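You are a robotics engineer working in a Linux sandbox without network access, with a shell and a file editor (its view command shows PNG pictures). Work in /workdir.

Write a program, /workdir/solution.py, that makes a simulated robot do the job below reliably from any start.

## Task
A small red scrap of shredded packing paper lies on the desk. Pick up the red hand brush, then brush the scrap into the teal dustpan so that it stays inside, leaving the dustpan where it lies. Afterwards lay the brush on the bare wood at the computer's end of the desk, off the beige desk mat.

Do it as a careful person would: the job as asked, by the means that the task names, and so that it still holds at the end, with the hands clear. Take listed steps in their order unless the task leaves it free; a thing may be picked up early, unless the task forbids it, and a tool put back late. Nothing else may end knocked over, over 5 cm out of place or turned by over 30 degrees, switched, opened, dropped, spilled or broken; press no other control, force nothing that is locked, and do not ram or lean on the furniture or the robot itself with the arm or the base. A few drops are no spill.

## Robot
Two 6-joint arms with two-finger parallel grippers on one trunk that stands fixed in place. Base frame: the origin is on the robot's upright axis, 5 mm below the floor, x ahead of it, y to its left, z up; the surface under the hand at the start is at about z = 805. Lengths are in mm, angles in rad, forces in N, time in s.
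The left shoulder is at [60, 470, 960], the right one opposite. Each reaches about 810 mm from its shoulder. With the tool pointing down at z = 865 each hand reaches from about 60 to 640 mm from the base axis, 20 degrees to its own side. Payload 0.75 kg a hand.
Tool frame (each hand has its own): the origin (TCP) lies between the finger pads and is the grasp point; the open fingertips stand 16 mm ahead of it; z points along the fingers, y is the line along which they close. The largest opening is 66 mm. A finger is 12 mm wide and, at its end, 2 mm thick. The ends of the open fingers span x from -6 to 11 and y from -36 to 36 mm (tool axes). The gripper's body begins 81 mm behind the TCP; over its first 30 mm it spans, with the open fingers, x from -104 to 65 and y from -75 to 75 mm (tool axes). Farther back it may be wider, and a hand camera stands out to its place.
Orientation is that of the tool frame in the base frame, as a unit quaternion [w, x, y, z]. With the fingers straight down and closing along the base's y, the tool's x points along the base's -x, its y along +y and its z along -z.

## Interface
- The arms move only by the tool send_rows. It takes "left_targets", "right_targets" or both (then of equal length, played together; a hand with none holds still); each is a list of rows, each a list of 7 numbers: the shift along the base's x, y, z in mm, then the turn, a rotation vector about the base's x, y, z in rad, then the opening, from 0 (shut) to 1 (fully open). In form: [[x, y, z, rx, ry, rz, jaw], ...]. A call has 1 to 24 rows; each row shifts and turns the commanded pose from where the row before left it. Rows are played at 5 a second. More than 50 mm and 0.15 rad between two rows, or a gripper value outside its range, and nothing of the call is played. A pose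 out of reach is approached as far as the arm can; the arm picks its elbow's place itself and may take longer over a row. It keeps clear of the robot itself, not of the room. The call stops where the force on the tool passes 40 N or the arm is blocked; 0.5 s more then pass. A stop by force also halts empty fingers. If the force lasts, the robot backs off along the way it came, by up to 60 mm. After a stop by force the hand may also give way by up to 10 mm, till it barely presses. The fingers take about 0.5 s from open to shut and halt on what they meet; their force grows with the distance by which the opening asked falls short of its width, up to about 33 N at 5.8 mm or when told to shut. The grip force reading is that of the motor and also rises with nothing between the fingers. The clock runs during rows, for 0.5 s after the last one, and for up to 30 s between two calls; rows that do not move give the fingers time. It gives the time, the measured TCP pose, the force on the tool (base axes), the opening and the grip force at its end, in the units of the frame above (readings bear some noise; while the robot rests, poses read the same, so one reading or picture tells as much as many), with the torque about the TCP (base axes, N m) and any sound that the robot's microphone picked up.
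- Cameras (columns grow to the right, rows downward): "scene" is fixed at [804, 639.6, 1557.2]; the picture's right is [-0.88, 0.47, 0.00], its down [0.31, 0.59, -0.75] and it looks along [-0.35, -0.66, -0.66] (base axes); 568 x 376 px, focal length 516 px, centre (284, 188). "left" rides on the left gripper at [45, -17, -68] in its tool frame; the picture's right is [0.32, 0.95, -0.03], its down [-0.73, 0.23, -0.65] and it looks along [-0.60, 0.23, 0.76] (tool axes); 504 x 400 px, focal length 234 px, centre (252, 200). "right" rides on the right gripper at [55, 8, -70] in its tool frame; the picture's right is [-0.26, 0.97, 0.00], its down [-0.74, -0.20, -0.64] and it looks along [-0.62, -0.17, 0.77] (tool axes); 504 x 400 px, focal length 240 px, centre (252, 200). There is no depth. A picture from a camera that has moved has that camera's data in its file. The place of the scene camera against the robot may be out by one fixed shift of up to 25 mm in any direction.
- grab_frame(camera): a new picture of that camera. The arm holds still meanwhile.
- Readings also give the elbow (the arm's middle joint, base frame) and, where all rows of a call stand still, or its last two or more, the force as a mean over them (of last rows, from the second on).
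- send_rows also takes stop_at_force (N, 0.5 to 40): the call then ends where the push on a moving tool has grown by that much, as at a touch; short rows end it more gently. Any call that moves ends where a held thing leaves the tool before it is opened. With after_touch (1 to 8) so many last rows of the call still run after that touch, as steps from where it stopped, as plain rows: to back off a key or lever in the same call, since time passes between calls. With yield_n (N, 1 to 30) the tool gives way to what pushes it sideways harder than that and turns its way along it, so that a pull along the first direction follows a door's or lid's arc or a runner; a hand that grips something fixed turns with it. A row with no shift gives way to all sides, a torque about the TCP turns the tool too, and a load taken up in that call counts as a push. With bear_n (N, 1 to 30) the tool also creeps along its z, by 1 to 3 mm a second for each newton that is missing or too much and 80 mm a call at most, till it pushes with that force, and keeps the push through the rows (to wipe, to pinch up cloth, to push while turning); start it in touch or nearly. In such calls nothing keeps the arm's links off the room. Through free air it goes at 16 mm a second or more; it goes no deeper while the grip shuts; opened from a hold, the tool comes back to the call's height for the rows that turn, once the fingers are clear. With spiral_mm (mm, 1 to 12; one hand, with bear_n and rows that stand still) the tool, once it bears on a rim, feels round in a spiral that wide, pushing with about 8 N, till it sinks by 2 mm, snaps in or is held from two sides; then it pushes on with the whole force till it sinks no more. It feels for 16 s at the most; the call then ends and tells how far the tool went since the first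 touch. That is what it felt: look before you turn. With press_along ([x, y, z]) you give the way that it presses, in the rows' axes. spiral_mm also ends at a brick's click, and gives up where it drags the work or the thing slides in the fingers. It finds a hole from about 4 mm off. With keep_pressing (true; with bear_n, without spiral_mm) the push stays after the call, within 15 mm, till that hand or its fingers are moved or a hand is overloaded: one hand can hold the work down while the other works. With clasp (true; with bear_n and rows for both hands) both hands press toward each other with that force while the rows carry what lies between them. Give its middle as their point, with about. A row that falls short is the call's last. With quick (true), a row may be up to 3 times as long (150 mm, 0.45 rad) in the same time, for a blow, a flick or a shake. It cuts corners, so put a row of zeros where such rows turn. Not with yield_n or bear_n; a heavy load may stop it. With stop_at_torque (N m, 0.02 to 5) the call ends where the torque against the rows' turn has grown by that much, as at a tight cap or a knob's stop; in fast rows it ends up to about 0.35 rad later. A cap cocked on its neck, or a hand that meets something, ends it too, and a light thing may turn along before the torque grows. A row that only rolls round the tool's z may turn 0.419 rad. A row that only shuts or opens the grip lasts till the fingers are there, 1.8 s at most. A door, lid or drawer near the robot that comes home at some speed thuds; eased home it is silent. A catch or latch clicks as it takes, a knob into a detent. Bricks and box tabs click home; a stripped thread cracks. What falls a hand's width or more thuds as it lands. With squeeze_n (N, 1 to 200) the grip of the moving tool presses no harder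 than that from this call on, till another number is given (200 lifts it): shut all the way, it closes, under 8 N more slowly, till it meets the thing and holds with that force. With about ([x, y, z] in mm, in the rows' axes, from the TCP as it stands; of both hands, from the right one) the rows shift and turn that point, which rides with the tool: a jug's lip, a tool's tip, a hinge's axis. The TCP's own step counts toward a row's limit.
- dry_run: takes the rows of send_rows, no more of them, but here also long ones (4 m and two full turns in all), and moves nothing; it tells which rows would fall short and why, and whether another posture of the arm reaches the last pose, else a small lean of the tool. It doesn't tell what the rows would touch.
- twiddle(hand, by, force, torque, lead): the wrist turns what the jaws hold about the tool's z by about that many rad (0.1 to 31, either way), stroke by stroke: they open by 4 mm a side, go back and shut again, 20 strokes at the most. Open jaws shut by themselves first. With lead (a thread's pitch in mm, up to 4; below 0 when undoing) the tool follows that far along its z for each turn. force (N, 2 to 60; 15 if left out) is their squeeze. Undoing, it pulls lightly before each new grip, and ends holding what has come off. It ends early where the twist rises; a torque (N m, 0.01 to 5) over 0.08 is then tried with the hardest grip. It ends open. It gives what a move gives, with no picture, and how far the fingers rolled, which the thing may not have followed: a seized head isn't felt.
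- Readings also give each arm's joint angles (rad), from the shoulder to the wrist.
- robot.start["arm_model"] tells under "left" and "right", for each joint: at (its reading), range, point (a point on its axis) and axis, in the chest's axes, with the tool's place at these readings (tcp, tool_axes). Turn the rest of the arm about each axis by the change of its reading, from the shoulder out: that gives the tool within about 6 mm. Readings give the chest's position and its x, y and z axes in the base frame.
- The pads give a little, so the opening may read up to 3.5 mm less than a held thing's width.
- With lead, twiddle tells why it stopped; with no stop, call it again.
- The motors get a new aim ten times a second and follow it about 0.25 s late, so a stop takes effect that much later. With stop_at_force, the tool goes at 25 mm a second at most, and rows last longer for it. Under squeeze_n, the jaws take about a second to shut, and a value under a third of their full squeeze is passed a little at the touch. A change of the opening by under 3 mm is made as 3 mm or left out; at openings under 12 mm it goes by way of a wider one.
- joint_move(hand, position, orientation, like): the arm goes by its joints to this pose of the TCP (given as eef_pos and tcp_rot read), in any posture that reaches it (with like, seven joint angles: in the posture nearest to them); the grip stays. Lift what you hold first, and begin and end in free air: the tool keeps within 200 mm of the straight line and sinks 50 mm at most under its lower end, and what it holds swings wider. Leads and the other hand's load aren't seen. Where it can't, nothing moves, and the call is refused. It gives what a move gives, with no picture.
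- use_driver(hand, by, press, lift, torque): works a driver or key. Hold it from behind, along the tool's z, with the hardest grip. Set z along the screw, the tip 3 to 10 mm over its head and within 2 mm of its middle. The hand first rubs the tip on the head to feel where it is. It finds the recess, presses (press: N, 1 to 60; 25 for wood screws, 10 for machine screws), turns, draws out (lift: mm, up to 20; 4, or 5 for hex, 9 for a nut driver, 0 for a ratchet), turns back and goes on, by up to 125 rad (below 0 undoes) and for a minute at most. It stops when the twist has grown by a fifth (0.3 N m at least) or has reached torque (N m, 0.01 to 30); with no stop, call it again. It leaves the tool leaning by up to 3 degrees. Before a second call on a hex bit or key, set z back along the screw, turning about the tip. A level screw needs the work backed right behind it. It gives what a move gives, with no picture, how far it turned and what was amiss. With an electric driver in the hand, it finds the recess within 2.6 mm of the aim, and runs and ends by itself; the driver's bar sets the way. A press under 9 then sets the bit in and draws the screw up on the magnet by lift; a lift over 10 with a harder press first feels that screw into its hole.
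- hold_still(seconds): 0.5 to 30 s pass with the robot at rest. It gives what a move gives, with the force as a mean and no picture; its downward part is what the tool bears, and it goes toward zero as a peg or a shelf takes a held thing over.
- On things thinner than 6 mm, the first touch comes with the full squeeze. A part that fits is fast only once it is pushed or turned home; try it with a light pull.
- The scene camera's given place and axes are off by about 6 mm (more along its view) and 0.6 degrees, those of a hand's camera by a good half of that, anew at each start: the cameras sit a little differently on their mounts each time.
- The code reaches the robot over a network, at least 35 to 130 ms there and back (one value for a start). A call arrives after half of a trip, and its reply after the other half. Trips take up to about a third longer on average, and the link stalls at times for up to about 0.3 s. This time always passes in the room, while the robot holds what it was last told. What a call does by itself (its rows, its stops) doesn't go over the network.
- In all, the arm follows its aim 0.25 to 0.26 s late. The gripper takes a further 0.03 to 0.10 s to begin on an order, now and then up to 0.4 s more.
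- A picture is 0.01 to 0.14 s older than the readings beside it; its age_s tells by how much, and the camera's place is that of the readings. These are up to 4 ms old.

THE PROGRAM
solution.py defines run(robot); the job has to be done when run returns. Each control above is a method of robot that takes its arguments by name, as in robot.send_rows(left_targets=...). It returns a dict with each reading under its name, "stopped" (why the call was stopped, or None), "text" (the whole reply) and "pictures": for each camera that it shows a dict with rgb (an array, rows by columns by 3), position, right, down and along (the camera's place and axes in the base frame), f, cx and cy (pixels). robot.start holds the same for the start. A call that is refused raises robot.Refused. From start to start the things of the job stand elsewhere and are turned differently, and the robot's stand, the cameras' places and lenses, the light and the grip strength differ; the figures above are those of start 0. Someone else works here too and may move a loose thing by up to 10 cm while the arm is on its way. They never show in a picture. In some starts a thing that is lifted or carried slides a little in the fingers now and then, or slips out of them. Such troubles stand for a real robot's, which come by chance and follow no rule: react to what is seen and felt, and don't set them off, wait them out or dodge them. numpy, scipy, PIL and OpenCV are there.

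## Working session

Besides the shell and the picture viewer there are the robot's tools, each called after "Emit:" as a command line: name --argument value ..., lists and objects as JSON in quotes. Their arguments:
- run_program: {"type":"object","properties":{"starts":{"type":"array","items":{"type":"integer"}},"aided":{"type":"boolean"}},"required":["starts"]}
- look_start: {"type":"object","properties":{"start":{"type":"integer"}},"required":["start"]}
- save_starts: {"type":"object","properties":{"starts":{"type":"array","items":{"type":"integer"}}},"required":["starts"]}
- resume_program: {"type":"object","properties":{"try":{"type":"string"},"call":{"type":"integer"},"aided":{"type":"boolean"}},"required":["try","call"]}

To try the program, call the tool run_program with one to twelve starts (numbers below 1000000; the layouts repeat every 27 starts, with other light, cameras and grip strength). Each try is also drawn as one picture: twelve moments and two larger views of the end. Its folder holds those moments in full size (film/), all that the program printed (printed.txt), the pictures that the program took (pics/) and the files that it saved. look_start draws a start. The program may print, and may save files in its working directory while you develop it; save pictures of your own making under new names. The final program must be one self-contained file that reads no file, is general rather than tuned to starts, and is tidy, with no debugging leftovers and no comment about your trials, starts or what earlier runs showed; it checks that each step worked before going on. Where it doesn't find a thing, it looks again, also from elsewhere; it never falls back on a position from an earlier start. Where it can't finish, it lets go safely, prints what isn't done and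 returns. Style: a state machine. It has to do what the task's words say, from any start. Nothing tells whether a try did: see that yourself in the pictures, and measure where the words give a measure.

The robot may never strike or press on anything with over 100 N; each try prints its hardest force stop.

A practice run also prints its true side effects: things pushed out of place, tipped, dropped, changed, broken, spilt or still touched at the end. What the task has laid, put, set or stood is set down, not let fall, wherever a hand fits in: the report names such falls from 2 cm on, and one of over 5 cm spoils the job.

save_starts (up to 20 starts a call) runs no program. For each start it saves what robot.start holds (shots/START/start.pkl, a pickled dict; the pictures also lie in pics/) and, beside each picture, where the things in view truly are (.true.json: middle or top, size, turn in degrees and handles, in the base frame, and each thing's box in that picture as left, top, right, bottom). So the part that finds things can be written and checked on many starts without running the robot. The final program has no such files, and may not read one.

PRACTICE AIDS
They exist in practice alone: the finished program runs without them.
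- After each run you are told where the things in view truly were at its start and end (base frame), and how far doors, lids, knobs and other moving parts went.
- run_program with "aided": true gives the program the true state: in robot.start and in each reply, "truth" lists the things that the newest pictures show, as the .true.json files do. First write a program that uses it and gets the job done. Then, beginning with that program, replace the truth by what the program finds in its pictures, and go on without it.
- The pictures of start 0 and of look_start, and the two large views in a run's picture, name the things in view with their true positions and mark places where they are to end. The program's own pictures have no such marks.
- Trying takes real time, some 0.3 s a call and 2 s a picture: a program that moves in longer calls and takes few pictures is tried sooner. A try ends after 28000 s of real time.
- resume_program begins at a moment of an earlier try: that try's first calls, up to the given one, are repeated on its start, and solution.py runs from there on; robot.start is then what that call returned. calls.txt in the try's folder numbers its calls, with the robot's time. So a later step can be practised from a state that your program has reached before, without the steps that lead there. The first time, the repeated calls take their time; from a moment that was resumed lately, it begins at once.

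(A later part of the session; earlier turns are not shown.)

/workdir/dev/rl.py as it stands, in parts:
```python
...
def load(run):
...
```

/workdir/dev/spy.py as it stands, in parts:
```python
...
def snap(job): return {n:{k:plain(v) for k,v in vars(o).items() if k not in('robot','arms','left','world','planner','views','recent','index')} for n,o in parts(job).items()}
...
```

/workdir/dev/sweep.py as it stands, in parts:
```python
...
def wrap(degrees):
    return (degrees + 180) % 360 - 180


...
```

```bash
cd /workdir && cat dev/log.sh dev/clog.sh dev/sub.py; cat dev/e58.py; diff dev/src_068/40_plan.py src/40_plan.py; diff dev/src_068/50_job.py src/50_job.py
```

```text
grep -E '^   (->|TROUBLE|STOP| plan)|^UNCOVER|^PEEK|^LAY|^REGRIP|^TAKE' /workdir/runs/$1/spy.txt | sed 's/berr.*//; s/ dpan\[0 0 0\]//; s/^ *//; s/ TRUE S/T/; s/ [0-9.]*s |//' | head -${2:-40} | tr '\n' ' ' | sed 's/plan/\n plan/g' | cut -c1-210; echo
# log from the first corner stroke on
grep -E '^   (->|TROUBLE|STOP| plan)|^UNCOVER|^PEEK|^LAY|^REGRIP|^TAKE|^EASE' /workdir/runs/$1/spy.txt | grep -B1 -A${2:-20} -m1 CORNER | sed 's/berr.*//; s/ dpan\[0 0 0\]//; s/^ *//; s/ TRUE S/T/; s/ [0-9.]*s |//; s/ t[0-9]*$//' | tr '\n' ' ' | sed 's/plan/\n plan/g' | cut -c1-260; echo
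def sub(f,a,b):
    import glob
    f=f if '.' in f else glob.glob(f'/workdir/src/*{f}*')[0]
    s=open(f).read();assert s.count(a)==1,(f,s.count(a),a);open(f,'w').write(s.replace(a,b))
def cut(f,a,z,b):
    import glob
    f=f if '.' in f else glob.glob(f'/workdir/src/*{f}*')[0]
    s=open(f).read();assert s.count(a)==1,(f,s.count(a),a);i=s.index(a);k=s.index(z,i+1) if z else len(s);open(f,'w').write(s[:i]+b+s[k:])
"true scrap and brush tip in the pan frame by call: run first last"
import sys,pickle,numpy as np
sys.path.insert(0,'/workdir/dev')
from sweep import direction,wrap
def show(run,a,b):
    L=pickle.load(open(f'/workdir/runs/{run}/log.pkl','rb'));T={}
    for n,o in enumerate(L):
        tr=o.get('truth') or []
        if isinstance(tr,dict): tr=tr['things']
        now={t['name']+('_top' if 'top' in t else ''):t for t in tr};T.update(now)
        if a<=n<=b and o['call'][0]=='send_rows':
            P=T['dustpan'];c=np.array(P['centre'][:2])+171.5*direction(P['yaw']);h=P['yaw']+180
            rel=lambda p:((np.array(p[:2])-c)@direction([h,h+90]).T).round().astype(int)
            s='%d %s%d'%(n,[k for k in o['call'][1] if 'targ' in k][0][0],len([v for k,v in o['call'][1].items() if 'targ' in k][0]))
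            if 'paper shred' in now: S=now['paper shred'];s+=' S%s a%d t%d'%(rel(S['centre']),(S['yaw']-h)%180,S['tilt'])
            if 'hand brush' in now: B=now['hand brush'];s+=' B%s th%d tilt%d z%d'%(rel(np.array(B['centre'][:2])+138*direction(B['yaw'])),wrap(B['yaw']-h-90),B['tilt'],B['centre'][2]-T['standing desk right end_top']['top'][2])
            if 'dustpan' in now: s+=' P%s'%np.round([*P['centre'][:2],P['yaw']])
            if 'keycap box' in now and len(sys.argv)>4: s+=' K%s'%np.round([*now['keycap box']['centre'],now['keycap box']['yaw'],now['keycap box']['tilt']])
            print(s.replace('. ',' ').replace('.]',']').replace('  ',' ').replace('[ ','['))
if __name__=='__main__': show(sys.argv[1],int(sys.argv[2]),int(sys.argv[3]))
21c21,22
<     + [(angle, angle, 22, 22, 0, 0, -12, 32, 0, 0.9 + abs(angle - 180) / 25) for angle in (155, 167, 180, 193, 205)])
---
>     + [(angle, angle, pitch, pitch, 0, 0, -12, 30, 0, pitch / 24 + abs(angle - 180) / 25)
>        for angle in (155, 167, 180, 193, 205) for pitch in (22, 30)])
34c35
< STATIONS = np.array([(depth, side * across) for depth in (-75, -48, -32, -22, -15, 38, 84, 98, 115, 180, 255, 300, 380)
---
> STATIONS = np.array([(depth, side * across) for depth in (-75, -48, -32, -22, -15, 38, 60, 84, 98, 115, 180, 255, 300, 380)
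85a87
>     lead_out = ()   # and those that then raise the brush off the wall
163c165,166
<         cost = 1 + distance / 400 + sum(map(hazard, rooms)).max(0) + crosses_lip(local[0], local[-1]) * (slant / 60) ** 2
---
>         entry = crosses_lip(local[0], local[-1]) * ((slant / 60) ** 2 + 3 * world.faces_away * (local[-1, :, 0] > 70))
>         cost = 1 + distance / 400 + sum(map(hazard, rooms)).max(0) + entry
182c185
<         drift = np.tan(np.radians(np.maximum(np.abs(first) - 15, 0) * (np.abs(first) < 45))) * distance
---
>         drift = np.tan(np.radians(np.maximum(np.abs(wrap(2 * first)) / 2 - 15, 0) * (lean == 0))) * distance
185,187c188
<         for place, failure in self.failures:
<             if length(place - scrap.place) < 30:
<                 risk += 1.5 * np.exp(-length((start - failure.start)[:, 2:] / [20, 10, 20]) - np.abs(failure.slant - first) / 40)
---
>         risk += self.distrust(scrap, start, first)
189a191,195
>     def distrust(self, scrap, start, slant):
>         """The added risk of strokes that are like one which has left the scrap hereabouts."""
>         return sum(1.5 * np.exp(-length((start - failure.start)[..., 2:] / [20, 10, 20]) - np.abs(failure.slant - slant) / 40)
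>                    for place, failure in self.failures if length(place - scrap.place) < 30)
> 
200c206,207
<         along it. End on, the bristles would catch the lip or the top of the ramp.
---
>         along it. End on, the bristles would catch the lip or the top of the ramp. Behind that top
>         the scrap drops out of the reach of a brush that goes heel first, and has to be drawn on.
209,210c216,219
<         end_on = (lean == 0) * (pan_floor(after) > 0) * (2.5 + 6 * (np.abs(strokes.slant) > 90))
<         return np.where(crosses_lip(before, after), at_lip + 2 * end_on, 3 * (strokes.end[:, 3] > pitch) + end_on)
---
>         inside, drawn = pan_floor(after) > 0, np.abs(strokes.slant) > 140
>         end_on = (lean == 0) * inside * np.where(drawn & (skew > 40) & (before[0] > 15), 1.5 * (before[0] < 45), 2.5 + 6 * drawn)
>         dropped = (lean != 0) * inside * (skew > 15) * (before[0] < 80) * (after[:, 0] > 70)
>         return np.where(crosses_lip(before, after), at_lip + 2 * end_on + dropped, 3 * (strokes.end[:, 3] > pitch) + end_on + 4 * dropped)
236,237c245,246
<         The side of the bristles pushes the scrap past the corner. The tip runs on along
<         the lip while the brush turns about the low end of the wall, and then sweeps inward.
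---
>         The side of the bristles pushes the scrap past the corner. The tip runs on along the lip
>         while the brush turns about the low end of the wall, and then sweeps to the top of the ramp.
244,245c253,254
<         def angle_at(across):
<             return np.interp(across, [-121, -107, -89, -66, -42], [76, 58, 42, 30, 18])
---
>         def reach(across, angle, lean):
>             return self.hand_risks(*np.split(stance(-26, across, angle, 3, lean), [2])).min()
248,249c257,260
<             reach = self.hand_risks(*np.split(stance(-26, last, choice[0], 3, choice[1]), [2])).min()
<             return reach / 2 + max(choice[0] - 20, 0) ** 2 / 60 + (choice[1] - 22) / 8
---
>             return reach(last, *choice) / 2 + max(choice[0] - 20, 0) ** 2 / 50 + (choice[1] - 22) / 8
> 
>         def angle_at(across):
>             return np.interp(across, [-155, -121, -107, -89, -66, -42], [most, 76, 58, 42, 30, 18])
252c263,264
<         first, last, steepest = min(rear[1] - 26, -160), max(rear[1] + 32, -42), angle_at(rear[1] - 15)
---
>         first, last = min(rear[1] - 26, -160), max(rear[1] + 38, -41)
>         most = min(range(76, 90, 3), key=lambda angle: reach(-145, angle, 22) - angle / 12)
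254c266
<         wanted = min(rear[0] - 4, front[0] + 4) - 5 - 10 * np.cos(np.radians(steepest))
---
>         wanted = min(rear[0] - 4, front[0] + 4) - 4 - 15 * np.cos(np.radians(np.clip(angle_at(rear[1] - 15), least, 76)))
256,259c268,272
<         line = max(min(wanted, -27), limit)
<         way = [stance(np.interp(across, [rear[1] + 30, rear[1] + 90], [line, -25]), across, np.clip(angle_at(across), least, max(steepest, least)),
<                       3, np.interp(across, [-89, -42], [22, lean])) for across in [first, *between(-121, last, 16)]]
<         end = stance(95, np.clip(45, last, last + 55), max(least, 33), np.clip(7 - last / 7, 6, 13), 17)
---
>         depths = np.maximum([min(wanted, -27), -28], limit)
>         way = [stance(np.interp(across, rear[1] + [30, 90], depths), across, max(angle_at(across), least),
>                       3, np.interp(across, [-89, -57], [22, lean])) for across in [first, -155, *between(-121, last - 16, 17)]]
>         cramped = max(3 - world.box_room(self.placed(way[0][:2], way[0][2:], STOCK)).min(), 0)
>         start, end = stance(-24, last, least, 3, lean), stance(37, last + 26, max(least, 26), 9, 20)
263,265c276,280
<         risk = 1 + strain((least, lean)) + hazard(wanted - limit + 6) + hazard(-1 - swing - max(short, default=-50))
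<         stroke = Stroke(scrap.place, end[:2] + 17 * direction(end[2] - 155), way[-1], end, -88, end[2], risk)
<         stroke.lead_in = way[:-1]
---
>         risk = (1 + strain((least, lean)) + self.distrust(scrap, start, -88) + hazard(wanted - limit + 6) + max(-36 - wanted, 0) / 10
>                 + hazard(-1 - swing - max(short, default=-50)) + hazard(world.mat.room(way[0]) - 97) * (cramped > 3))
>         stroke = Stroke(scrap.place, world.from_pan([58, last + 7]), start, end, -88, end[2], risk)
>         stroke.lead_in = [way[0] - np.r_[cramped * direction(way[0][2]), 0, 0, 0], *way]
>         stroke.lead_out = [stance(30, last + 23, max(least + 4, 28), 20, 8), stance(23, last + 20, 50, 30, 0)]
272c287
<         shallow = np.where(goals, (self.DEPTH - depth) / 40 + (across / 60) ** 2, pan_floor(STATIONS) > 0)
---
>         shallow = np.where(goals, (self.DEPTH - depth) / 40 + self.world.faces_away * (depth < 90) + (across / 60) ** 2, pan_floor(STATIONS) > 0)
274c289
<         to_go = np.where(goals, 0, np.where(self.behind_pan(nodes), 2.5, np.inf))
---
>         to_go = np.where(goals, 0, np.where(self.behind_pan(nodes), 4.5, np.inf))
291c306,307
<                 heapq.heappush(queue, (cost + 1.5 + stroke.risk, next(count), cost + 1.5 + stroke.risk, goals.argmax(), 0, chain + [stroke]))
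---
>                 total = cost + 1.5 + stroke.risk
>                 heapq.heappush(queue, (total, next(count), total, length(nodes - stroke.target).argmin(), 0, chain + [stroke]))
311c327,329
<         start = stroke.start if stroke.lead_in else stroke.start + shift
---
>         if stroke.lead_in:
>             return [*np.array([*stroke.lead_in[1:], stroke.start])[:, None], course_of(stroke.start, stroke.end, 4)[1:], stroke.lead_out]
>         start = stroke.start + shift
315c333
<         return [stance[None] for stance in (*stroke.lead_in, start)] + [leg[::-8][::-1] for leg in np.split(stances[5:], halts) if len(leg)]
---
>         return [start[None]] + [leg[::-8][::-1] for leg in np.split(stances[5:], halts) if len(leg)]
320c338,339
<         back, heelward = (np.r_[direction(way), 0, 0, 0] for way in (bearing(stroke.scrap - stroke.target), end[2] + 180))
---
>         back, heelward = (np.r_[direction(way), 0, 0, 0] for way in (bearing(stroke.start - end), end[2] + 180))
>         farthest = max(self.world.in_pan(end)[0] - 68, 8) if self.trapped(end, end + 90 * back) else 60
322c341,342
<         for distance, retreat, steeper, share in itertools.product((22, 32, 45, 60), (0, 50 * bool(end[4])), (0, 6, 14), (-1.25, 0, 1)):
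---
>         for distance, retreat, steeper, share in itertools.product(np.minimum((22, 32, 45, 60), farthest), (0, 50 * bool(end[4])),
>                                                                    (0, 6, 14), (-1.25, 0, 1)):
326,327c346,347
<             options.append((risks.mean() + risks[-1] + 0.4 * share + steeper / 50 + 12 / distance + max(80 - distance - retreat, 0) / 15,
<                             stances[[1, -1]]))
---
>             covered = max(80 - distance - retreat - steeper * (abs(stroke.slant) > 140), 0) / 15
>             options.append((risks.mean() + risks[-1] + 0.4 * share + steeper / 50 + 12 / distance + covered, stances[[1, -1]]))
335c355
<         slides = ((pitch <= 6) | (-lean * np.sin(np.radians(inward)) > 19)) & (np.abs(inward) < 100)
---
>         slides = np.where(np.abs(inward) < 100, (pitch <= 6) | (-lean * np.sin(np.radians(inward)) > 19), depth < 36)
15c15
<     HANDLE = Grip((-252, 0, 67), 25, (16, 26))
---
>     HANDLE = Grip((-252, 0, 70), 25, (16, 26))
39c39,42
<         """The joint angles, row by row, that lead a tool through poses, or None where they are out of reach."""
---
>         """The joint angles, row by row, that lead a tool through poses, or None where they are out of reach.
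> 
>         A wrist that rolls fast lags and leaves its way, so the hand with the brush takes more rows for that.
>         """
43c46,50
<             for part in between(np.zeros(6), difference(goal, pose), [speed] * 3 + [max(speed / 400, 0.12)] * 3)[1:]:
---
>             step = difference(goal, pose)
>             rows = max(np.abs(step[:3]).max() / speed, np.abs(step[3:]).max() / 0.12)
>             if arm.jaw < 1:
>                 rows = max(rows, np.abs(arm.inverse(arm.within_reach(goal), joints)[0] - joints).max() / (0.1 if speed <= 30 else 0.2))
>             for part in np.linspace(0, step, int(rows) + 2)[1:]:
52c59,62
<         path = self.joint_path(hand, poses, speed)
---
>         """Move a tool through poses. An open hand whose wrist would meet its stop turns the other way round."""
>         arm, path = self.arms[hand], self.joint_path(hand, poses, speed)
>         if not path and arm.jaw == 1:
>             path = self.joint_path(hand, [frame(arm.home[:3, :3], (self.tool(hand) + poses[0])[:3, 3] / 2), *poses], speed)
55c65
<         self.arms[hand].follow(path, quick=speed > 48)
---
>         arm.follow(path)
105,106c115
<         step = np.array([60, 60, 12, 12, 12]) * max(speed / 48, 1)
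<         legs = [between(start, end, step)[1:] for start, end in zip([self.stance(), *stances], stances)]
---
>         legs = [between(start, end, [60, 60, 12, 12, 12])[1:] for start, end in zip([self.stance(), *stances], stances)]
121a131
>         press = np.r_[3 * direction(bearing(self.arms["right"].shoulder - touch[:3, 3])), -12, 0, 0, 0]
125c135
<             self.move("right", [raised(touch, -12)], 8)
---
>             self.move("right", [advance(touch, press)], 8)
136c146
<         self.steadied_drag(self.planner.steadying(self.scrap, stances)[1], [stances[1:]], 20)
---
>         self.steadied_drag(self.planner.steadying(self.scrap, stances)[1], [stances[1:]], 7)
314c324
<         """See where the scrap lies now."""
---
>         """See where the scrap lies now. Swept round the corner, it may lie hidden behind the top of the ramp."""
319c329
<         return self.decide if self.sighting() else self.peek
---
>         return self.decide if self.sighting() or self.stroke and self.stroke.lead_in else self.peek
343c353
<         self.note(self.sighting())
---
>         self.note(self.sighting() or self.scrap)
351c361
<         if (np.abs(self.world["grip"] - self.HANDLE.place) > [16, 8, 12]).any():
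---
>         if (np.abs(self.world["grip"] - self.HANDLE.place) > [16, 8, 10]).any():
380a391,392
>         if self.stroke.lead_in:
>             return self.sweep_round
382a395,406
>     def sweep_round(self):
>         """Sweep the scrap round the corner of a dustpan that faces away and up its ramp, steadied if the right hand has room."""
>         stances = np.vstack(self.legs)
>         risk, touch = self.planner.steadying(self.scrap, stances)
>         if risk < 6:
>             self.steadied_drag(touch, self.legs, 30)
>         else:
>             self.watch(self.stroke.target, stances)
>             self.drag(stances, 20)
>         self.expect_scrap(self.stroke.end)
>         return self.find_scrap
> 
385d408
<         lead = len(self.stroke.lead_in)
390c413
<                 self.steadied_drag(touch, [*self.legs[:lead], stances[lead:]], 30)
---
>                 self.steadied_drag(touch, [stances], 30)
400,404c423,427
<         *climb, rest = self.legs
<         lip, lead = self.world.lip(), len(self.stroke.lead_in) + 1
<         self.watch(self.stroke.target, np.vstack(climb))
<         self.drag(np.vstack(climb[:lead]))
<         for leg in climb[lead:]:
---
>         start, *climb, rest = self.legs
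>         lip = self.world.lip()
>         self.watch(self.stroke.target, np.vstack([start, *climb]))
>         self.drag(start)
>         for leg in climb:
413c436
<         return self.find_scrap if climb[lead:] and self.left_behind() else self.sweep
---
>         return self.find_scrap if climb and self.left_behind() else self.sweep
```

```bash
cd /workdir/dev && ls ../runs | tail -12; for s in 664 667; do grep -n -E "LAY|REGRIP|TROUBLE|TAKE" ../runs/071_start$s/spy.txt | cut -c1-160 | head -20; done; cat spy.py
```

```text
070_start644
070_start646
071_start651
071_start661
071_start664
071_start667
071_start671
071_start672
071_start673
071_start678
071_start688
071_start698
11:TAKE_HANDLE @19 t25
141:LAY_DOWN @177 t399
151:   TROUBLE the brush does not stand where it was laid  TRUE S[145 46 a136 t180] dpan[-15 -18 -2] berr[4 71 z8 y4.9] gap 80/81
160:   TROUBLE the brush is not in sight  TRUE S[145 46 a136 t180] dpan[-15 -18 -2] gap 80/81
169:   TROUBLE the brush is not in sight  TRUE S[145 46 a136 t180] dpan[-15 -18 -2] gap 80/81
178:   TROUBLE the brush is not in sight  TRUE S[145 46 a136 t180] dpan[-15 -18 -2] gap 80/81
187:   TROUBLE the brush is not in sight  TRUE S[145 46 a136 t180] dpan[-15 -18 -2] gap 80/81
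196:   TROUBLE the brush is not in sight  TRUE S[145 46 a136 t180] dpan[-15 -18 -2] gap 80/81
205:   TROUBLE the brush is not in sight  TRUE S[145 46 a136 t180] dpan[-15 -18 -2] gap 80/81
214:   TROUBLE the brush is not in sight  TRUE S[145 46 a136 t180] dpan[-15 -18 -2] gap 80/81
12:TAKE_HANDLE @24 t28
124:   TROUBLE stopped in row 4 (left hand): the force on the tool passed its limit at 40 N (the readings are from after the stop); the commanded pose is now th
152:LAY_DOWN @164 t305
162:   TROUBLE the brush does not stand where it was laid  TRUE S[116 -8 a122 t180] dpan[1 0 -1] berr[28 106 z-30 y76.9]
171:   TROUBLE the brush is not in sight  TRUE S[116 -8 a122 t180] dpan[1 0 -1]
180:   TROUBLE the brush is not in sight  TRUE S[116 -8 a122 t180] dpan[1 0 -1]
189:   TROUBLE the brush is not in sight  TRUE S[116 -8 a122 t180] dpan[1 0 -1]
198:   TROUBLE the brush is not in sight  TRUE S[116 -8 a122 t180] dpan[1 0 -1]
207:   TROUBLE the brush is not in sight  TRUE S[116 -8 a122 t180] dpan[1 0 -1]
216:   TROUBLE the brush is not in sight  TRUE S[116 -8 a122 t180] dpan[1 0 -1]
"wraps the program for development: logs replies, prints comparisons with the truth"
import pickle,time,traceback,os,signal
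import numpy as np
def plain(o):
    if type(o).__name__ in('Edge','Scrap','Stroke'): return {'__c':type(o).__name__,**{k:plain(v) for k,v in vars(o).items()}}
    if isinstance(o,(list,tuple)): return type(o)(plain(k) for k in o)
    if isinstance(o,(np.ndarray,set)): return o.copy()
    return o
def unplain(G,o):
    if isinstance(o,dict) and '__c' in o:
        r=object.__new__(G[o['__c']]);r.__dict__.update({k:unplain(G,v) for k,v in o.items() if k!='__c'});return r
    if isinstance(o,(list,tuple)): return type(o)(unplain(G,k) for k in o)
    return o
def parts(job): return dict(job=job,world=job.world,planner=job.planner,**job.arms)
def snap(job): return {n:{k:plain(v) for k,v in vars(o).items() if k not in('robot','arms','left','world','planner','views','recent','index')} for n,o in parts(job).items()}
def restore(G,run,key,robot=None):
    "the Job of an earlier run at the start of a state (call number, state name)"
    L=pickle.load(open(f'/workdir/runs/{run}/log.pkl','rb'));S=pickle.load(open(f'/workdir/runs/{run}/snap.pkl','rb'))[key]
    class F: start=L[0]
    job=G['Job'](F)
    for n,o in parts(job).items(): o.__dict__.update({k:unplain(G,v) for k,v in S[n].items()})
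    w=job.world;k=w.index['grip'].stop
    if len(w.state)>w.index['rise'].stop: w.state=np.delete(w.state,[k,k+1]);w.covariance=np.delete(np.delete(w.covariance,[k,k+1],0),[k,k+1],1)
    job.robot=robot
    for a in job.arms.values(): a.robot=robot
    return job
def wrap(G):
    real=G['run'];Job=G['Job'];World=G['World'];Planner=G['Planner']
    L=[];T={};out=[];J={};SN={}
    i=lambda v:' '.join('%d'%round(float(k)) for k in np.ravel(v))
    def say(*a): out.append(' '.join(map(str,a)))
    def note(o):
        tr=o.get('truth') or []
        if isinstance(tr,dict): tr=tr['things']
        for t in tr: T[t['name']+('_top' if 'top' in t else '')]=t
        if 't' in o: J['t']=o['t']
    class R:
        def __init__(s,r): s.r=r;s.start=r.start;s.Refused=r.Refused;L.append(dict(r.start));note(r.start)
        def __getattr__(s,n):
            f=getattr(s.r,n)
            def g(**k):
                signal.alarm(0)
                if time.time()-J['t0']>2000 or len(L)>420: raise SystemError('watchdog: too long')
                o=f(**k);signal.alarm(240);d={a:b for a,b in o.items() if a!='pictures'};d['call']=(n,k)
                if n=='grab_frame': d['cam']=k['camera'];d['pic']=dict(o['pictures'][k['camera']])
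                L.append(d);note(o)
                if o.get('stopped'): say('   STOP',len(L)-1,o['stopped'][:150])
                return o
            return g
    def tpan():
        P=T['dustpan'];return np.r_[P['centre'][:2]+171.5*G['direction'](P['yaw']),P['yaw']+180]
    def rel(p):
        x,y,h=tpan();return (np.array(p[:2])-[x,y])@G['direction']([h,h+90]).T
    def status(job):
        w=job.world;s=''
        if 'dustpan' in T and 'paper shred' in T:
            J.setdefault('p0',np.r_[T['dustpan']['centre'][:2],T['dustpan']['yaw']]);S=T['paper shred']
            s+=' TRUE S[%s a%d t%d] dpan[%s]'%(i(rel(S['centre'])),(S['yaw']-tpan()[2])%180,S['tilt'],i(G['wrap'](np.r_[T['dustpan']['centre'][:2],T['dustpan']['yaw']]-J['p0'])))
            if 'hand brush' in T and 'brush' in w.known and 'pan' in w.known:
                B=T['hand brush'];P=w.pose('brush');c=G['apply'](P,[-138,0,39])
                s+=' berr[%s z%d y%.1f]'%(i(w.in_pan(c)-rel(B['centre'])),round(c[2]-w.desk-B['centre'][2]+T['standing desk right end_top']['top'][2]),G['wrap'](G['bearing'](P[:,0])-w['pan'][2]-B['yaw']+tpan()[2]))
            if 'keycap box' in T and w.box and w.box_room(w.from_pan([0,-100]))<90: b=T['keycap box'];s+=' gap %d/%d'%(w.box_room(w.from_pan([0,-100])),(tpan()[:2]-100*G['direction'](tpan()[2]+90)-b['centre'][:2])@G['direction'](b['yaw']-90)-b['size'][1]/2)
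        return s
    def state(n):
        f=getattr(Job,n)
        def g(job):
            J['job']=job;SN[len(L)-1,n]=snap(job);say('%s @%d t%d'%(n.upper(),len(L)-1,J.get('t',0)))
            try: r=f(job)
            except G['Trouble'] as e: say('   TROUBLE',e,status(job));raise
            w=job.world
            if n in('find_scrap','peek','uncover','survey','inspect','recover'): say('   ->',('S[%s]'%i(w.in_pan(job.sighting().place)) if w.mat and job.sighting() else 'S?'),status(job),('grip['+i(w['grip'])+'] w%.1f'%job.left.width if w.held else ''))
            return r
        g.__name__=n;setattr(Job,n,g)
    names=list(Job.__dict__);
    for n in names[names.index('survey'):]:
        if callable(Job.__dict__[n]) and n not in('after_trouble','decide'): state(n)
    m=World.measure;srch=World.search;ln=World.learn
    def learn(w,v,*a):
        pre={t:m(w,t,v)[0] for t in sorted(w.known)};J['s']=[];r=ln(w,v,*a)
        say('    pic',len(L)-1,v.hand[0],''.join(sorted(x[0].replace('b',x[-1].replace('h','b')) for x in v.things)),*['%s(%d %.2f %.1f)'%(t[:2],f.hits,f.agreement,f.surprise) for t,f in pre.items()],*J['s'],*(['sc[%s L%d c%.2f d%d]'%(i(w.in_pan(c.place)),2*G['length'](c.half),c.contrast,G['length'](w.camera(v)[:3,3]-np.r_[c.place,w.desk])) for c in v.specks] if w.mat else []))
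        return r
    def search(w,t,v):
        r=srch(w,t,v)
        if r[0]: J['s'].append('found-%s(%d %.2f %.1f)'%(t[:2],r[0].hits,r[0].agreement,r[0].surprise))
        return r
    rg=World.regain_grip
    def regain(w,v):
        r=rg(w,v)
        if r[0]: J['s'].append('slid(%d %.2f %.1f)'%(r[0].hits,r[0].agreement,r[0].surprise))
        return r
    World.learn=learn;World.search=search;World.regain_grip=regain
    dr=Job.drag
    def drag(job,stances,speed=35):
        dr(job,stances,speed);w=job.world;P=w.held_brush(job.left.joints);g=stances[-1];h,l,p=G['Rotation'].from_matrix(P[:3,:3]).as_euler('ZXY',degrees=True)
        say('    drag',len(L)-1,'to',i([*w.in_pan(g),*g[2:]]),'err',i([*G['direction']([g[2],g[2]+90])@(P[:2,3]-g[:2]),h-g[2],p-g[3],l-g[4]]))
    Job.drag=drag
    rt=Planner.route
    def route(p,s):
        t=time.time();c,ch=rt(p,s);ST=G['STYLES']
        say('    plan %.1f %.1fs'%(c,time.time()-t),*['| %sphi%d/%d h%d p%d-%d r%.0f ->[%s]'%('CORNER '*bool(k.lead_in),k.slant,round(k.slant+k.start[2]-k.end[2]),k.start[2],k.start[3],k.end[3],k.risk,i(p.world.in_pan(k.target))) for k in ch[:1]],'+%d'%(len(ch)-1))
        return c,ch
    Planner.route=route
    def run(robot):
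        def bark(*a): raise SystemError('watchdog: stuck')
        J['t0']=time.time();signal.signal(signal.SIGALRM,bark);signal.alarm(240)
        try: real(R(robot))
        except BaseException: say(traceback.format_exc()[-700:])
        finally:
            signal.alarm(0);pickle.dump(L,open('log.pkl','wb'));pickle.dump(SN,open('snap.pkl','wb'));open('spy.txt','w').write('\n'.join(out)+'\n')
            print('strokes',sum(l.startswith('SWEEP') for l in out),'troubles',sum('TROUBLE' in l for l in out),'t',J.get('t'),'wall',int(time.time()-J['t0']),'cpu',int(time.process_time()));print(out[-1][:110])
    return run
```

```bash
cd /workdir/dev && sed -n 136,151p ../runs/071_start664/spy.txt | cut -c1-170; python e58.py 071_start664 176 200; sed -n 146,162p ../runs/071_start667/spy.txt | cut -c1-170;  python e58.py 071_start667 163 190; ls ../runs/071_start664/pics | sed -n 30,60p | tr '\n' ' '; cat pc.py
```

```text
    drag 174 to 99 50 -79 4 22 err 2 0 0 -1 0
WITHDRAW @175 t398
    pic 177 r bp br(261 0.88 3.9) pa(108 0.30 1.7) slid(262 0.89 3.3) sc[144 47 L22 c0.99 d280]
FIND_SCRAP @177 t399
   -> S[144 47]  TRUE S[146 47 a135 t180] dpan[-10 -16 -1] berr[-1 1 z4 y-0.2] gap 75/78 grip[-265 0 67] w21.6
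LAY_DOWN @177 t399
    drag 180 to 70 -85 -70 50 0 err 4 -1 0 -1 0
    drag 185 to 108 -182 -70 14 0 err 3 1 0 -1 0
    pic 188 r bp br(86 0.99 1.8) pa(290 0.99 2.1) sc[144 47 L22 c0.85 d271]
    drag 190 to 48 -216 -3 3 0 err -2 1 0 0 0
    pic 193 r bp br(135 0.72 2.3) pa(294 0.97 0.6) slid(160 0.85 4.2) sc[143 47 L22 c0.72 d336]
    drag 194 to 48 -215 -3 1 0 err -2 0 0 1 0
INSPECT @200 t452
    pic 201 l p br(37 0.36 1.0) pa(97 1.00 1.1) sc[142 48 L26 c0.75 d397]
    pic 203 l p br(39 0.26 1.2) pa(118 0.99 1.9) sc[144 47 L23 c0.78 d432]
   TROUBLE the brush does not stand where it was laid  TRUE S[145 46 a136 t180] dpan[-15 -18 -2] berr[4 71 z8 y4.9] gap 80/81
176 r2 S[146 47] a135 t180 B[107 49] th14 tilt22 z45 P[493 -234  -1]
178 r2 S[146 47] a135 t180 B[107 49] th14 tilt22 z45 P[493 -234  -1]
179 l24 S[146 47] a135 t180 B[22 3] th41 tilt48 z131 P[493 -234  -1]
180 l7 S[146 47] a135 t180 B[38 0] th21 tilt49 z132 P[493 -234  -1]
181 r9 S[146 47] a135 t180 B[39 0] th21 tilt49 z132 P[493 -234  -1]
182 r1 S[146 47] a135 t180 B[39 0] th21 tilt49 z132 P[493 -234  -1]
183 r3 S[146 47] a135 t180 B[39 -1] th21 tilt49 z132 P[493 -234  -1]
184 l24 S[146 47] a135 t180 B[91 -132] th21 tilt33 z106 P[493 -234  -1]
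185 l12 S[145 47] a135 t180 B[103 -169] th21 tilt13 z68 P[493 -234  -1]
186 r8 S[145 46] a136 t180 B[101 -172] th22 tilt13 z68 P[488 -236  -2]
187 r7 S[145 46] a136 t180 B[101 -172] th22 tilt13 z68 P[488 -236  -2]
189 r4 S[145 46] a136 t180 B[101 -172] th22 tilt13 z68 P[488 -236  -2]
190 l15 S[145 46] a136 t180 B[51 -213] th88 tilt1 z41 P[488 -236  -2]
191 r24 S[145 46] a136 t180 B[50 -214] th89 tilt1 z42 P[488 -236  -2]
192 r1 S[145 46] a136 t180 B[50 -214] th89 tilt1 z42 P[488 -236  -2]
194 l9 S[145 46] a136 t180 B[54 -214] th89 tilt3 z46 P[488 -236  -2]
195 l1 S[145 46] a136 t180 B[52 -213] th89 tilt3 z46 P[488 -236  -2]
196 l3 S[145 46] a136 t180 B[46 -273] th84 tilt177 z31 P[488 -236  -2]
197 l3 S[145 46] a136 t180 B[46 -273] th84 tilt177 z31 P[488 -236  -2]
198 l3 S[145 46] a136 t180 B[46 -273] th84 tilt177 z31 P[488 -236  -2]
199 l3 S[145 46] a136 t180 B[46 -273] th84 tilt177 z31 P[488 -236  -2]
200 l3 S[145 46] a136 t180 B[46 -273] th84 tilt177 z31 P[488 -236  -2]
WITHDRAW @159 t298
    pic 161 r p br(20 0.92 1.4) pa(119 0.58 1.1)
    drag 163 to 69 -15 -24 36 0 err 1 -3 0 0 0
FIND_SCRAP @163 t305
    pic 164 r bp br(130 0.78 1.8) pa(249 0.58 3.6) sc[120 -7 L24 c0.73 d291]
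   -> S[120 -7]  TRUE S[347 -47 a139 t0] dpan[0 0 0] berr[-225 109 z75 y55.9] grip[-261 -1 60] w21.6
LAY_DOWN @164 t305
    drag 166 to 70 -85 -80 50 0 err -3 -2 0 1 0
    drag 171 to 91 -187 -80 14 0 err 1 0 0 0 0
    pic 174 r bp br(76 0.99 2.8) pa(387 0.97 1.9) sc[115 -7 L24 c0.77 d306]
    drag 175 to 10 -204 -3 3 0 err 0 3 0 -1 0
    pic 177 r bp br(190 0.75 2.5) pa(246 0.98 2.0) slid(238 0.93 5.0) sc[115 -8 L25 c0.77 d323]
    drag 178 to 8 -202 -3 1 0 err -2 2 0 1 0
INSPECT @184 t353
    pic 185 l p br(38 0.26 1.3) pa(76 0.95 1.1) sc[115 -8 L26 c0.87 d350]
    pic 187 l  br(35 0.28 1.5) pa(18 0.45 0.6) sc[116 -8 L26 c0.88 d388]
   TROUBLE the brush does not stand where it was laid  TRUE S[116 -8 a122 t180] dpan[1 0 -1] berr[28 106 z-30 y76.9]
163 l5
165 r4
166 l20
167 r10
168 r1
169 r3
170 l24
171 l12
172 r8 S[116 -8] a122 t180 B[92 -176] th12 tilt13 z69 P[457 -203  -3]
173 r2 S[116 -8] a122 t180 B[92 -176] th12 tilt13 z69 P[457 -203  -3]
175 l18
176 r24
178 l9
179 l1
180 l3
181 l3
182 l3
183 l3
184 l3
186 l4
188 l1
190 r3
056_right.png 058_right.json 058_right.png 061_right.json 061_right.png 082_right.json 082_right.png 084_right.json 084_right.png 087_right.json 087_right.png 089_right.json 089_right.png 090_left.json 090_left.png 094_right.json 094_right.png 102_right.json 102_right.png 105_right.json 105_right.png 117_right.json 117_right.png 124_right.json 124_right.png 133_right.json 133_right.png 138_right.json 138_right.png 150_right.json 150_right.png "montage by spy call number: pc.py scale cols run:n,n,n run:n ..."
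import numpy as np,cv2,sys,pickle
ims=[]
for a in sys.argv[3:]:
    r,ns=a.split(':');L=pickle.load(open(f'/workdir/runs/{r}/log.pkl','rb'))
    for n in ns.split(','):
        im=cv2.resize(np.asarray(next(d for d in L[int(n):] if 'pic' in d)['pic']['rgb'],np.uint8)[...,::-1],(504,400));cv2.putText(im,r.split('start')[1]+':'+n,(2,18),0,.7,(0,255,255),2);ims.append(im)
c=int(sys.argv[2]);ims+=[ims[0]*0]*(-len(ims)%c);k=float(sys.argv[1])
cv2.imwrite('/workdir/dev/m.png',cv2.resize(np.vstack([np.hstack(ims[i:i+c]) for i in range(0,len(ims),c)]),None,fx=k,fy=k,interpolation=cv2.INTER_AREA))
```

```bash
cd /workdir/dev && python pc.py 1.0 3 071_start664:188,193,201 071_start667:174,177,185
```

```text
(no output)
```

View /workdir/dev/m.png

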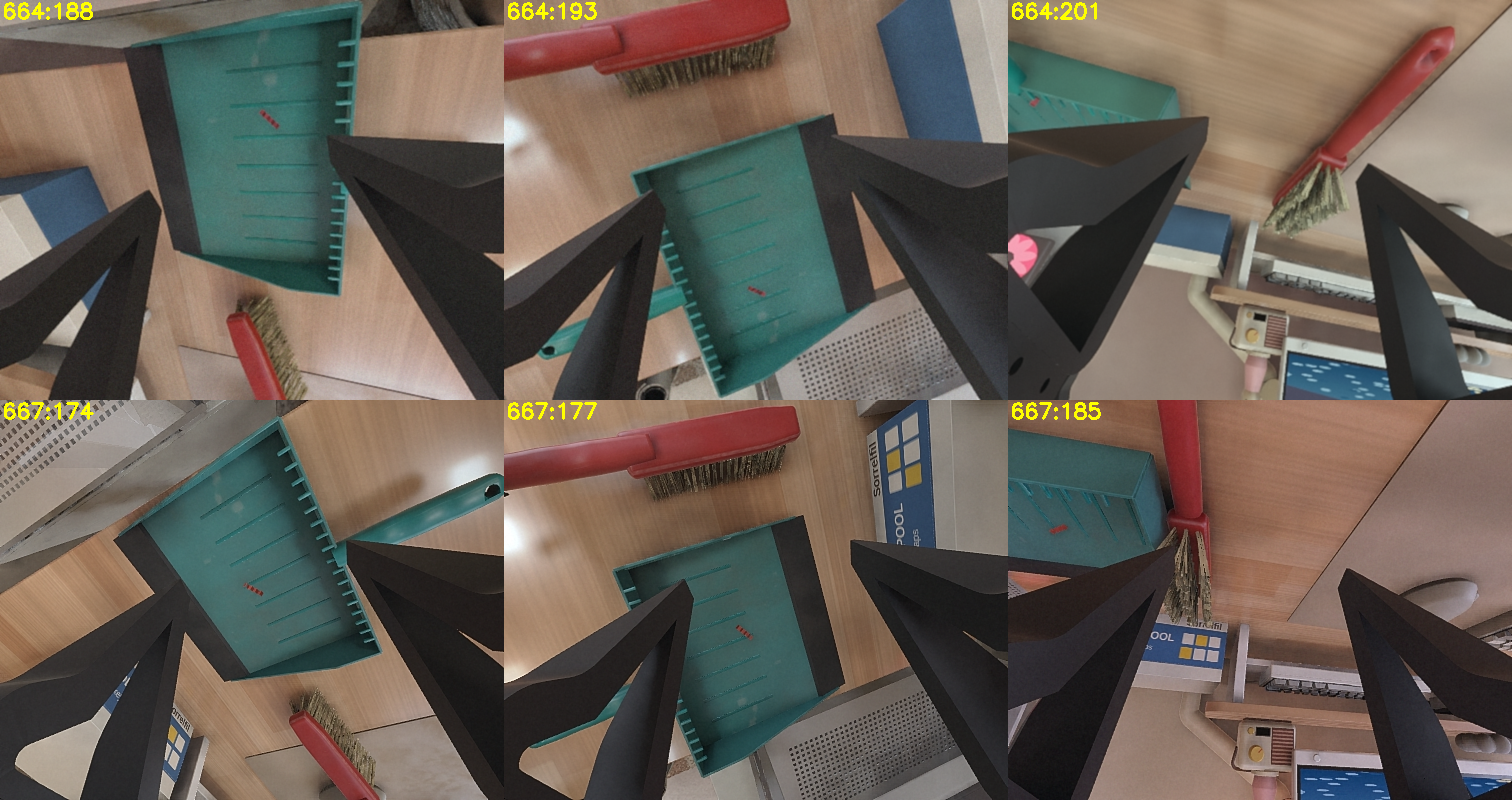

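```bash
cd /workdir/dev && cat > e71.py <<'E'
"all releases from the handle grip: true brush state before and after"
import sys,pickle,glob,numpy as np,os
sys.path.insert(0,'/workdir/dev')
from sweep import direction,wrap
from scipy.spatial.transform import Rotation as R
for d in sorted(glob.glob('/workdir/runs/0*')):
    r=os.path.basename(d)
    if int(r[:3])<int(sys.argv[1]) or not os.path.exists(d+'/log.pkl'): continue
    L=pickle.load(open(d+'/log.pkl','rb'));SN=pickle.load(open(d+'/snap.pkl','rb'))
    def B(o):
        tr=o.get('truth') or []
        if isinstance(tr,dict): tr=tr['things']
        t={t['name']+('_top' if 'top' in t else ''):t for t in tr}
        return t.get('hand brush'),t.get('standing desk right end_top')
    for n in range(2,len(L)-4):
        o=L[n]
        if o['call'][0]=='send_rows' and 'left_targets' in o['call'][1] and o['call'][1]['left_targets'][0][6]>0 and 14<L[n-1]['left_grip_width']<26:
            b,t=B(L[n-1]);a,_=B(L[n+3])
            k=[k for k in SN if k[0]>=n];g=SN[k[0]]['world']['state'][-4:-1].round() if k else None
            if b and a and t: print(r,n,'w%.1f'%L[n-1]['left_grip_width'],'tilt%.1f z%.1f'%(b['tilt'],b['centre'][2]-t['top'][2]),'-> tilt%d'%a['tilt'],'mv%.0f'%np.hypot(*np.subtract(a['centre'],b['centre'])[:2]),'dyaw%.1f'%wrap(a['yaw']-b['yaw']),g)
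E
python e71.py 55 | awk '{printf "%s | ", $0; if (NR%2==0) print ""}' | sed 's/_start/./g'
```

```text
Traceback (most recent call last):
  File "/workdir/dev/e71.py", line 17, in <module>
    if o['call'][0]=='send_rows' and 'left_targets' in o['call'][1] and o['call'][1]['left_targets'][0][6]>0 and 14<L[n-1]['left_grip_width']<26:
                                                                                                                    ~~~~~~^^^^^^^^^^^^^^^^^^^
KeyError: 'left_grip_width'
```

```bash
cd /workdir/dev && sed -i "s/14<L\[n-1\]\['left_grip_width'\]<26/14<L[n-1].get('left_grip_width',0)<26/" e71.py && python e71.py 55 | awk '{printf "%s | ", $0; if (NR%2==0) print ""}' | sed 's/_start/./g; s/\. */ /5g'
```

```text
055.378 66 w21.6 tilt2.0 z39.0 -> tilt0 mv1 dyaw1 0 [65 0 1 ] | 055 382 66 w21 6 tilt1 0 z39 0 -> tilt0 mv0 dyaw0 0 [66 1 1 ] | 
055.389 67 w21.8 tilt4.0 z50.0 -> tilt4 mv9 dyaw1 0 [79 1 -3 ] | 055 389 108 w21 8 tilt2 0 z39 0 -> tilt0 mv1 dyaw0 0 [72 0 1 ] | 
055.392 68 w21.4 tilt3.0 z39.0 -> tilt0 mv1 dyaw-1 0 [64 0 2 ] | 055 393 57 w21 4 tilt2 0 z39 0 -> tilt0 mv3 dyaw0 0 [66 -0 2 ] | 
055.395 79 w21.5 tilt3.0 z40.0 -> tilt0 mv3 dyaw-1 0 [64 -0 2 ] | 055 396 57 w21 4 tilt2 0 z39 0 -> tilt0 mv1 dyaw1 0 [62 -1 -1 ] | 
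055.398 65 w21.7 tilt1.0 z40.0 -> tilt0 mv1 dyaw0 0 [65 0 1 ] | 055 399 72 w21 6 tilt2 0 z39 0 -> tilt0 mv1 dyaw0 0 [63 0 1 ] | 
055.404 75 w21.4 tilt1.0 z41.0 -> tilt0 mv0 dyaw0 0 [65 0 -0 ] | 056 380 94 w21 6 tilt1 0 z39 0 -> tilt0 mv0 dyaw0 0 [70 -0 0 ] | 
056.391 140 w21.4 tilt4.0 z41.0 -> tilt0 mv2 dyaw-1 0 [68 -2 2 ] | 056 394 150 w21 4 tilt2 0 z41 0 -> tilt0 mv0 dyaw0 0 [65 -0 1 ] | 
056.401 86 w21.4 tilt1.0 z40.0 -> tilt0 mv1 dyaw0 0 [68 -1 -1 ] | 056 402 87 w21 5 tilt2 0 z40 0 -> tilt0 mv1 dyaw0 0 [66 -1 1 ] | 
056.403 67 w21.6 tilt3.0 z42.0 -> tilt0 mv0 dyaw0 0 [65 -2 -3 ] | 056 403 158 w17 9 tilt4 0 z44 0 -> tilt0 mv4 dyaw0 0 [50 -3 -2 ] | 
059.407 132 w21.5 tilt2.0 z39.0 -> tilt0 mv4 dyaw0 0 [73 -1 1 ] | 059 408 55 w21 4 tilt1 0 z41 0 -> tilt0 mv1 dyaw0 0 [68 -1 -1 ] | 
059.418 125 w21.6 tilt2.0 z39.0 -> tilt0 mv1 dyaw0 0 [67 -0 1 ] | 059 421 105 w21 6 tilt2 0 z40 0 -> tilt0 mv3 dyaw0 0 [69 -0 1 ] | 
059.428 48 w21.6 tilt1.0 z40.0 -> tilt0 mv0 dyaw0 0 [67 -0 1 ] | 059 429 142 w21 4 tilt2 0 z39 0 -> tilt0 mv0 dyaw-1 0 [69 1 1 ] | 
060.378 67 w21.6 tilt2.0 z39.0 -> tilt0 mv1 dyaw0 0 [65 0 2 ] | 060 407 137 w21 5 tilt3 0 z40 0 -> tilt0 mv4 dyaw-3 0 [68 -0 0 ] | 
060.418 107 w21.6 tilt3.0 z40.0 -> tilt90 mv40 dyaw-11 0 [63 -1 -0 ] | 060 429 74 w21 4 tilt3 0 z39 0 -> tilt0 mv3 dyaw0 0 [64 -0 2 ] | 
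061.433 69 w21.8 tilt1.0 z40.0 -> tilt0 mv0 dyaw0 0 [64 -0 0 ] | 061 435 101 w21 6 tilt3 0 z39 0 -> tilt0 mv2 dyaw0 0 [67 -1 2 ] | 
061.435 149 w21.4 tilt1.0 z42.0 -> tilt0 mv0 dyaw0 0 [61 -0 0 ] | 061 436 66 w21 4 tilt2 0 z39 0 -> tilt0 mv1 dyaw0 0 [68 0 2 ] | 
061.439 71 w21.6 tilt2.0 z40.0 -> tilt0 mv1 dyaw0 0 [64 -0 2 ] | 061 443 77 w21 4 tilt2 0 z40 0 -> tilt0 mv1 dyaw0 0 [66 -0 1 ] | 
061.455 120 w21.6 tilt4.0 z45.0 -> tilt0 mv1 dyaw1 0 [72 -1 -4 ] | 061 462 137 w21 5 tilt4 0 z43 0 -> tilt0 mv1 dyaw0 0 [72 -2 -3 ] | 
061.482 176 w21.4 tilt8.0 z42.0 -> tilt177 mv56 dyaw11 0 [68 -2 8 ] | 068 488 133 w21 6 tilt1 0 z42 0 -> tilt0 mv1 dyaw-2 0 [-256 -0 80 ] | 
068.489 148 w21.6 tilt3.0 z45.0 -> tilt0 mv6 dyaw-4 0 [-259 -1 77 ] | 068 499 105 w21 4 tilt1 0 z39 0 -> tilt0 mv1 dyaw0 0 [-253 0 66 ] | 
068.502 191 w21.5 tilt1.0 z39.0 -> tilt0 mv2 dyaw0 0 [-257 1 64 ] | 068 510 128 w21 4 tilt2 0 z40 0 -> tilt0 mv1 dyaw1 0 [-257 -1 65 ] | 
068.511 90 w20.1 tilt90.0 z18.0 -> tilt90 mv0 dyaw0 0 [-254 0 60 ] | 068 516 83 w21 6 tilt1 0 z40 0 -> tilt0 mv1 dyaw0 0 [-256 -0 65 ] | 
069.542 130 w21.6 tilt0.0 z39.0 -> tilt0 mv1 dyaw0 0 [-253 0 63 ] | 069 543 106 w21 6 tilt1 0 z38 0 -> tilt0 mv0 dyaw0 0 [-258 0 62 ] | 
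069.556 156 w21.4 tilt0.0 z39.0 -> tilt0 mv1 dyaw0 0 [-261 1 65 ] | 069 564 137 w21 6 tilt1 0 z41 0 -> tilt0 mv0 dyaw0 0 [-256 -1 67 ] | 
069.565 108 w21.7 tilt1.0 z39.0 -> tilt0 mv0 dyaw0 0 [-257 1 62 ] | 069 592 158 w21 4 tilt1 0 z40 0 -> tilt0 mv1 dyaw0 0 [-261 0 67 ] | 
070.596 103 w21.6 tilt1.0 z39.0 -> tilt0 mv3 dyaw-1 0 [-262 1 67 ] | 070 607 132 w21 4 tilt1 0 z39 0 -> tilt0 mv0 dyaw0 0 [-250 1 62 ] | 
070.617 177 w21.7 tilt2.0 z45.0 -> tilt0 mv11 dyaw4 0 [-256 -0 86 ] | 070 618 105 w21 5 tilt1 0 z41 0 -> tilt0 mv1 dyaw0 0 [-255 1 66 ] | 
070.619 106 w21.6 tilt3.0 z46.0 -> tilt0 mv1 dyaw1 0 [-254 -1 74 ] | 071 651 81 w21 6 tilt2 0 z43 0 -> tilt0 mv3 dyaw0 0 [-254 -0 59 ] | 
071.661 105 w21.6 tilt2.0 z42.0 -> tilt0 mv2 dyaw0 0 [-253 0 60 ] | 071 664 196 w21 6 tilt3 0 z46 0 -> tilt177 mv73 dyaw-5 0 [-267 -0 84 ] | 
071.671 90 w21.4 tilt1.0 z42.0 -> tilt1 mv3 dyaw0 0 [-253 -1 60 ] | 071 671 143 w21 4 tilt2 0 z42 0 -> tilt1 mv3 dyaw0 0 [-258 -1 55 ] | 
071.671 196 w21.4 tilt2.0 z40.0 -> tilt0 mv1 dyaw0 0 [-261 -1 55 ] | 071 672 95 w21 6 tilt2 0 z40 0 -> tilt0 mv0 dyaw0 0 [-256 0 63 ] | 
071.673 100 w21.6 tilt2.0 z42.0 -> tilt0 mv2 dyaw0 0 [-260 -1 57 ] | 071 688 130 w21 4 tilt2 0 z39 0 -> tilt0 mv2 dyaw-1 0 [-260 -0 61 ] | 
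071.698 114 w21.6 tilt1.0 z38.0 -> tilt0 mv0 dyaw0 0 [-252 -1 63 ] | 
```

```bash
cd /workdir/dev && cat > e72.py <<'E'
"tool/brush relative angle and true grip by call"
import sys,pickle,numpy as np
sys.path.insert(0,'/workdir/dev')
from sweep import direction,wrap
from scipy.spatial.transform import Rotation as R
for a in sys.argv[1:]:
    r,rng=a.split(':');lo,hi=map(int,rng.split('-'));r=r.replace('.','_start')
    L=pickle.load(open(f'/workdir/runs/{r}/log.pkl','rb'));out=[];ref=None
    for n,o in enumerate(L):
        tr=o.get('truth') or []
        if isinstance(tr,dict): tr=tr['things']
        B={t['name']:t for t in tr}.get('hand brush')
        if not B or n==0 or 'left_targets' not in o['call'][1] or not 14<o['left_grip_width']<26: continue
        w,x,y,z=o['left_tcp_rot'];Rt=R.from_quat([x,y,z,w]).as_matrix();Y=Rt[:,1]
        lean=np.arcsin(Y[2]);c=np.cos(np.radians(B['tilt']))/np.cos(lean);p=np.degrees(np.arccos(min(c,1)))
        X0=np.cross(Y,[0,0,1]);X0/=np.linalg.norm(X0);Z0=np.cross(X0,Y)
        tilt=np.degrees(np.arctan2(Rt[:,2]@X0,-Rt[:,2]@Z0))
        d=np.array(o['left_eef_pos'])-B['centre']
        if lo<=n<=hi: out.append('%d:t%d p%d l%d F%d'%(n,tilt,p,np.degrees(lean),np.linalg.norm(o['left_contact_force'])))
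    print(a,' | '.join(out))
E
python e72.py 071.664:170-195 071.688:100-130 071.698:90-114 071.651:45-80 068.516:40-83; grep -h "wall" ../runs/071*/printed.txt; grep -h "grip\[" ../runs/071_start651/spy.txt | sed 's/.*grip/grip/' | head -8 | tr '\n' ' '
```

```text
071.664:170-195 174:t32 p10 l19 F29 | 179:t60 p47 l-3 F32 | 180:t71 p48 l-2 F29 | 184:t31 p32 l-2 F25 | 185:t23 p12 l-1 F22 | 190:t21 p0 l-2 F23 | 194:t21 p0 l-3 F22 | 195:t21 p0 l-3 F23
071.688:100-130 102:t62 p27 l2 F30 | 109:t68 p44 l2 F27 | 114:t26 p32 l2 F21 | 115:t19 p13 l3 F21 | 119:t18 p6 l1 F16 | 120:t12 p2 l2 F12 | 123:t29 p0 l0 F25 | 125:t30 p0 l0 F21 | 126:t30 p0 l0 F2 | 127:t30 p1 l0 F9 | 128:t30 p0 l0 F7 | 129:t30 p1 l0 F20
071.698:90-114 90:t48 p33 l3 F27 | 100:t69 p48 l3 F28 | 104:t26 p23 l0 F25 | 105:t19 p13 l0 F21 | 109:t20 p0 l2 F21 | 112:t20 p0 l2 F21 | 113:t20 p0 l2 F21
071.651:45-80 45:t35 p12 l0 F22 | 48:t34 p0 l0 F23 | 54:t51 p4 l21 F21 | 55:t60 p7 l21 F22 | 56:t60 p8 l21 F25 | 57:t38 p1 l21 F14 | 58:t31 p0 l23 F20 | 59:t31 p0 l23 F7 | 60:t45 p0 l23 F19 | 61:t58 p0 l23 F22 | 62:t37 p9 l22 F8 | 63:t60 p29 l0 F21 | 76:t23 p15 l-28 F22 | 77:t17 p0 l1 F18 | 78:t19 p0 l1 F13 | 79:t18 p0 l2 F15 | 80:t18 p0 l2 F14
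068.516:40-83 41:t20 p13 l-1 F11 | 42:t54 p13 l-1 F21 | 45:t41 p11 l0 F24 | 50:t26 p0 l0 F18 | 56:t38 p5 l21 F21 | 57:t52 p6 l21 F22 | 58:t34 p0 l22 F7 | 59:t32 p0 l22 F18 | 60:t31 p0 l23 F23 | 61:t40 p0 l23 F16 | 62:t31 p14 l18 F23 | 67:t51 p25 l1 F24 | 70:t68 p45 l0 F6 | 74:t21 p13 l2 F19 | 78:t24 p1 l-1 F19 | 81:t24 p0 l-1 F19 | 82:t24 p0 l-1 F4
strokes 8 troubles 0 t 530.4 wall 2003 cpu 68
strokes 8 troubles 0 t 657.9 wall 2006 cpu 142
strokes 3 troubles 8 t 568.7 wall 1705 cpu 83
strokes 6 troubles 8 t 451.6 wall 1417 cpu 100
strokes 6 troubles 0 t 578.1 wall 2024 cpu 125
strokes 3 troubles 0 t 196.8 wall 692 cpu 32
strokes 9 troubles 0 t 519.5 wall 2008 cpu 102
strokes 7 troubles 0 t 623.8 wall 2002 cpu 78
strokes 3 troubles 0 t 277.6 wall 930 cpu 51
strokes 3 troubles 0 t 225.0 wall 733 cpu 38
grip[-250 0 65] w21.4 grip[-249 0 64] w21.6 grip[-251 0 64] w21.6 grip[-254 0 59] w21.6 grip[-251 1 67] w21.6 grip[-258 0 60] w21.6 grip[-259 -1 61] w21.6 grip[-260 -1 61] w21.6 
```

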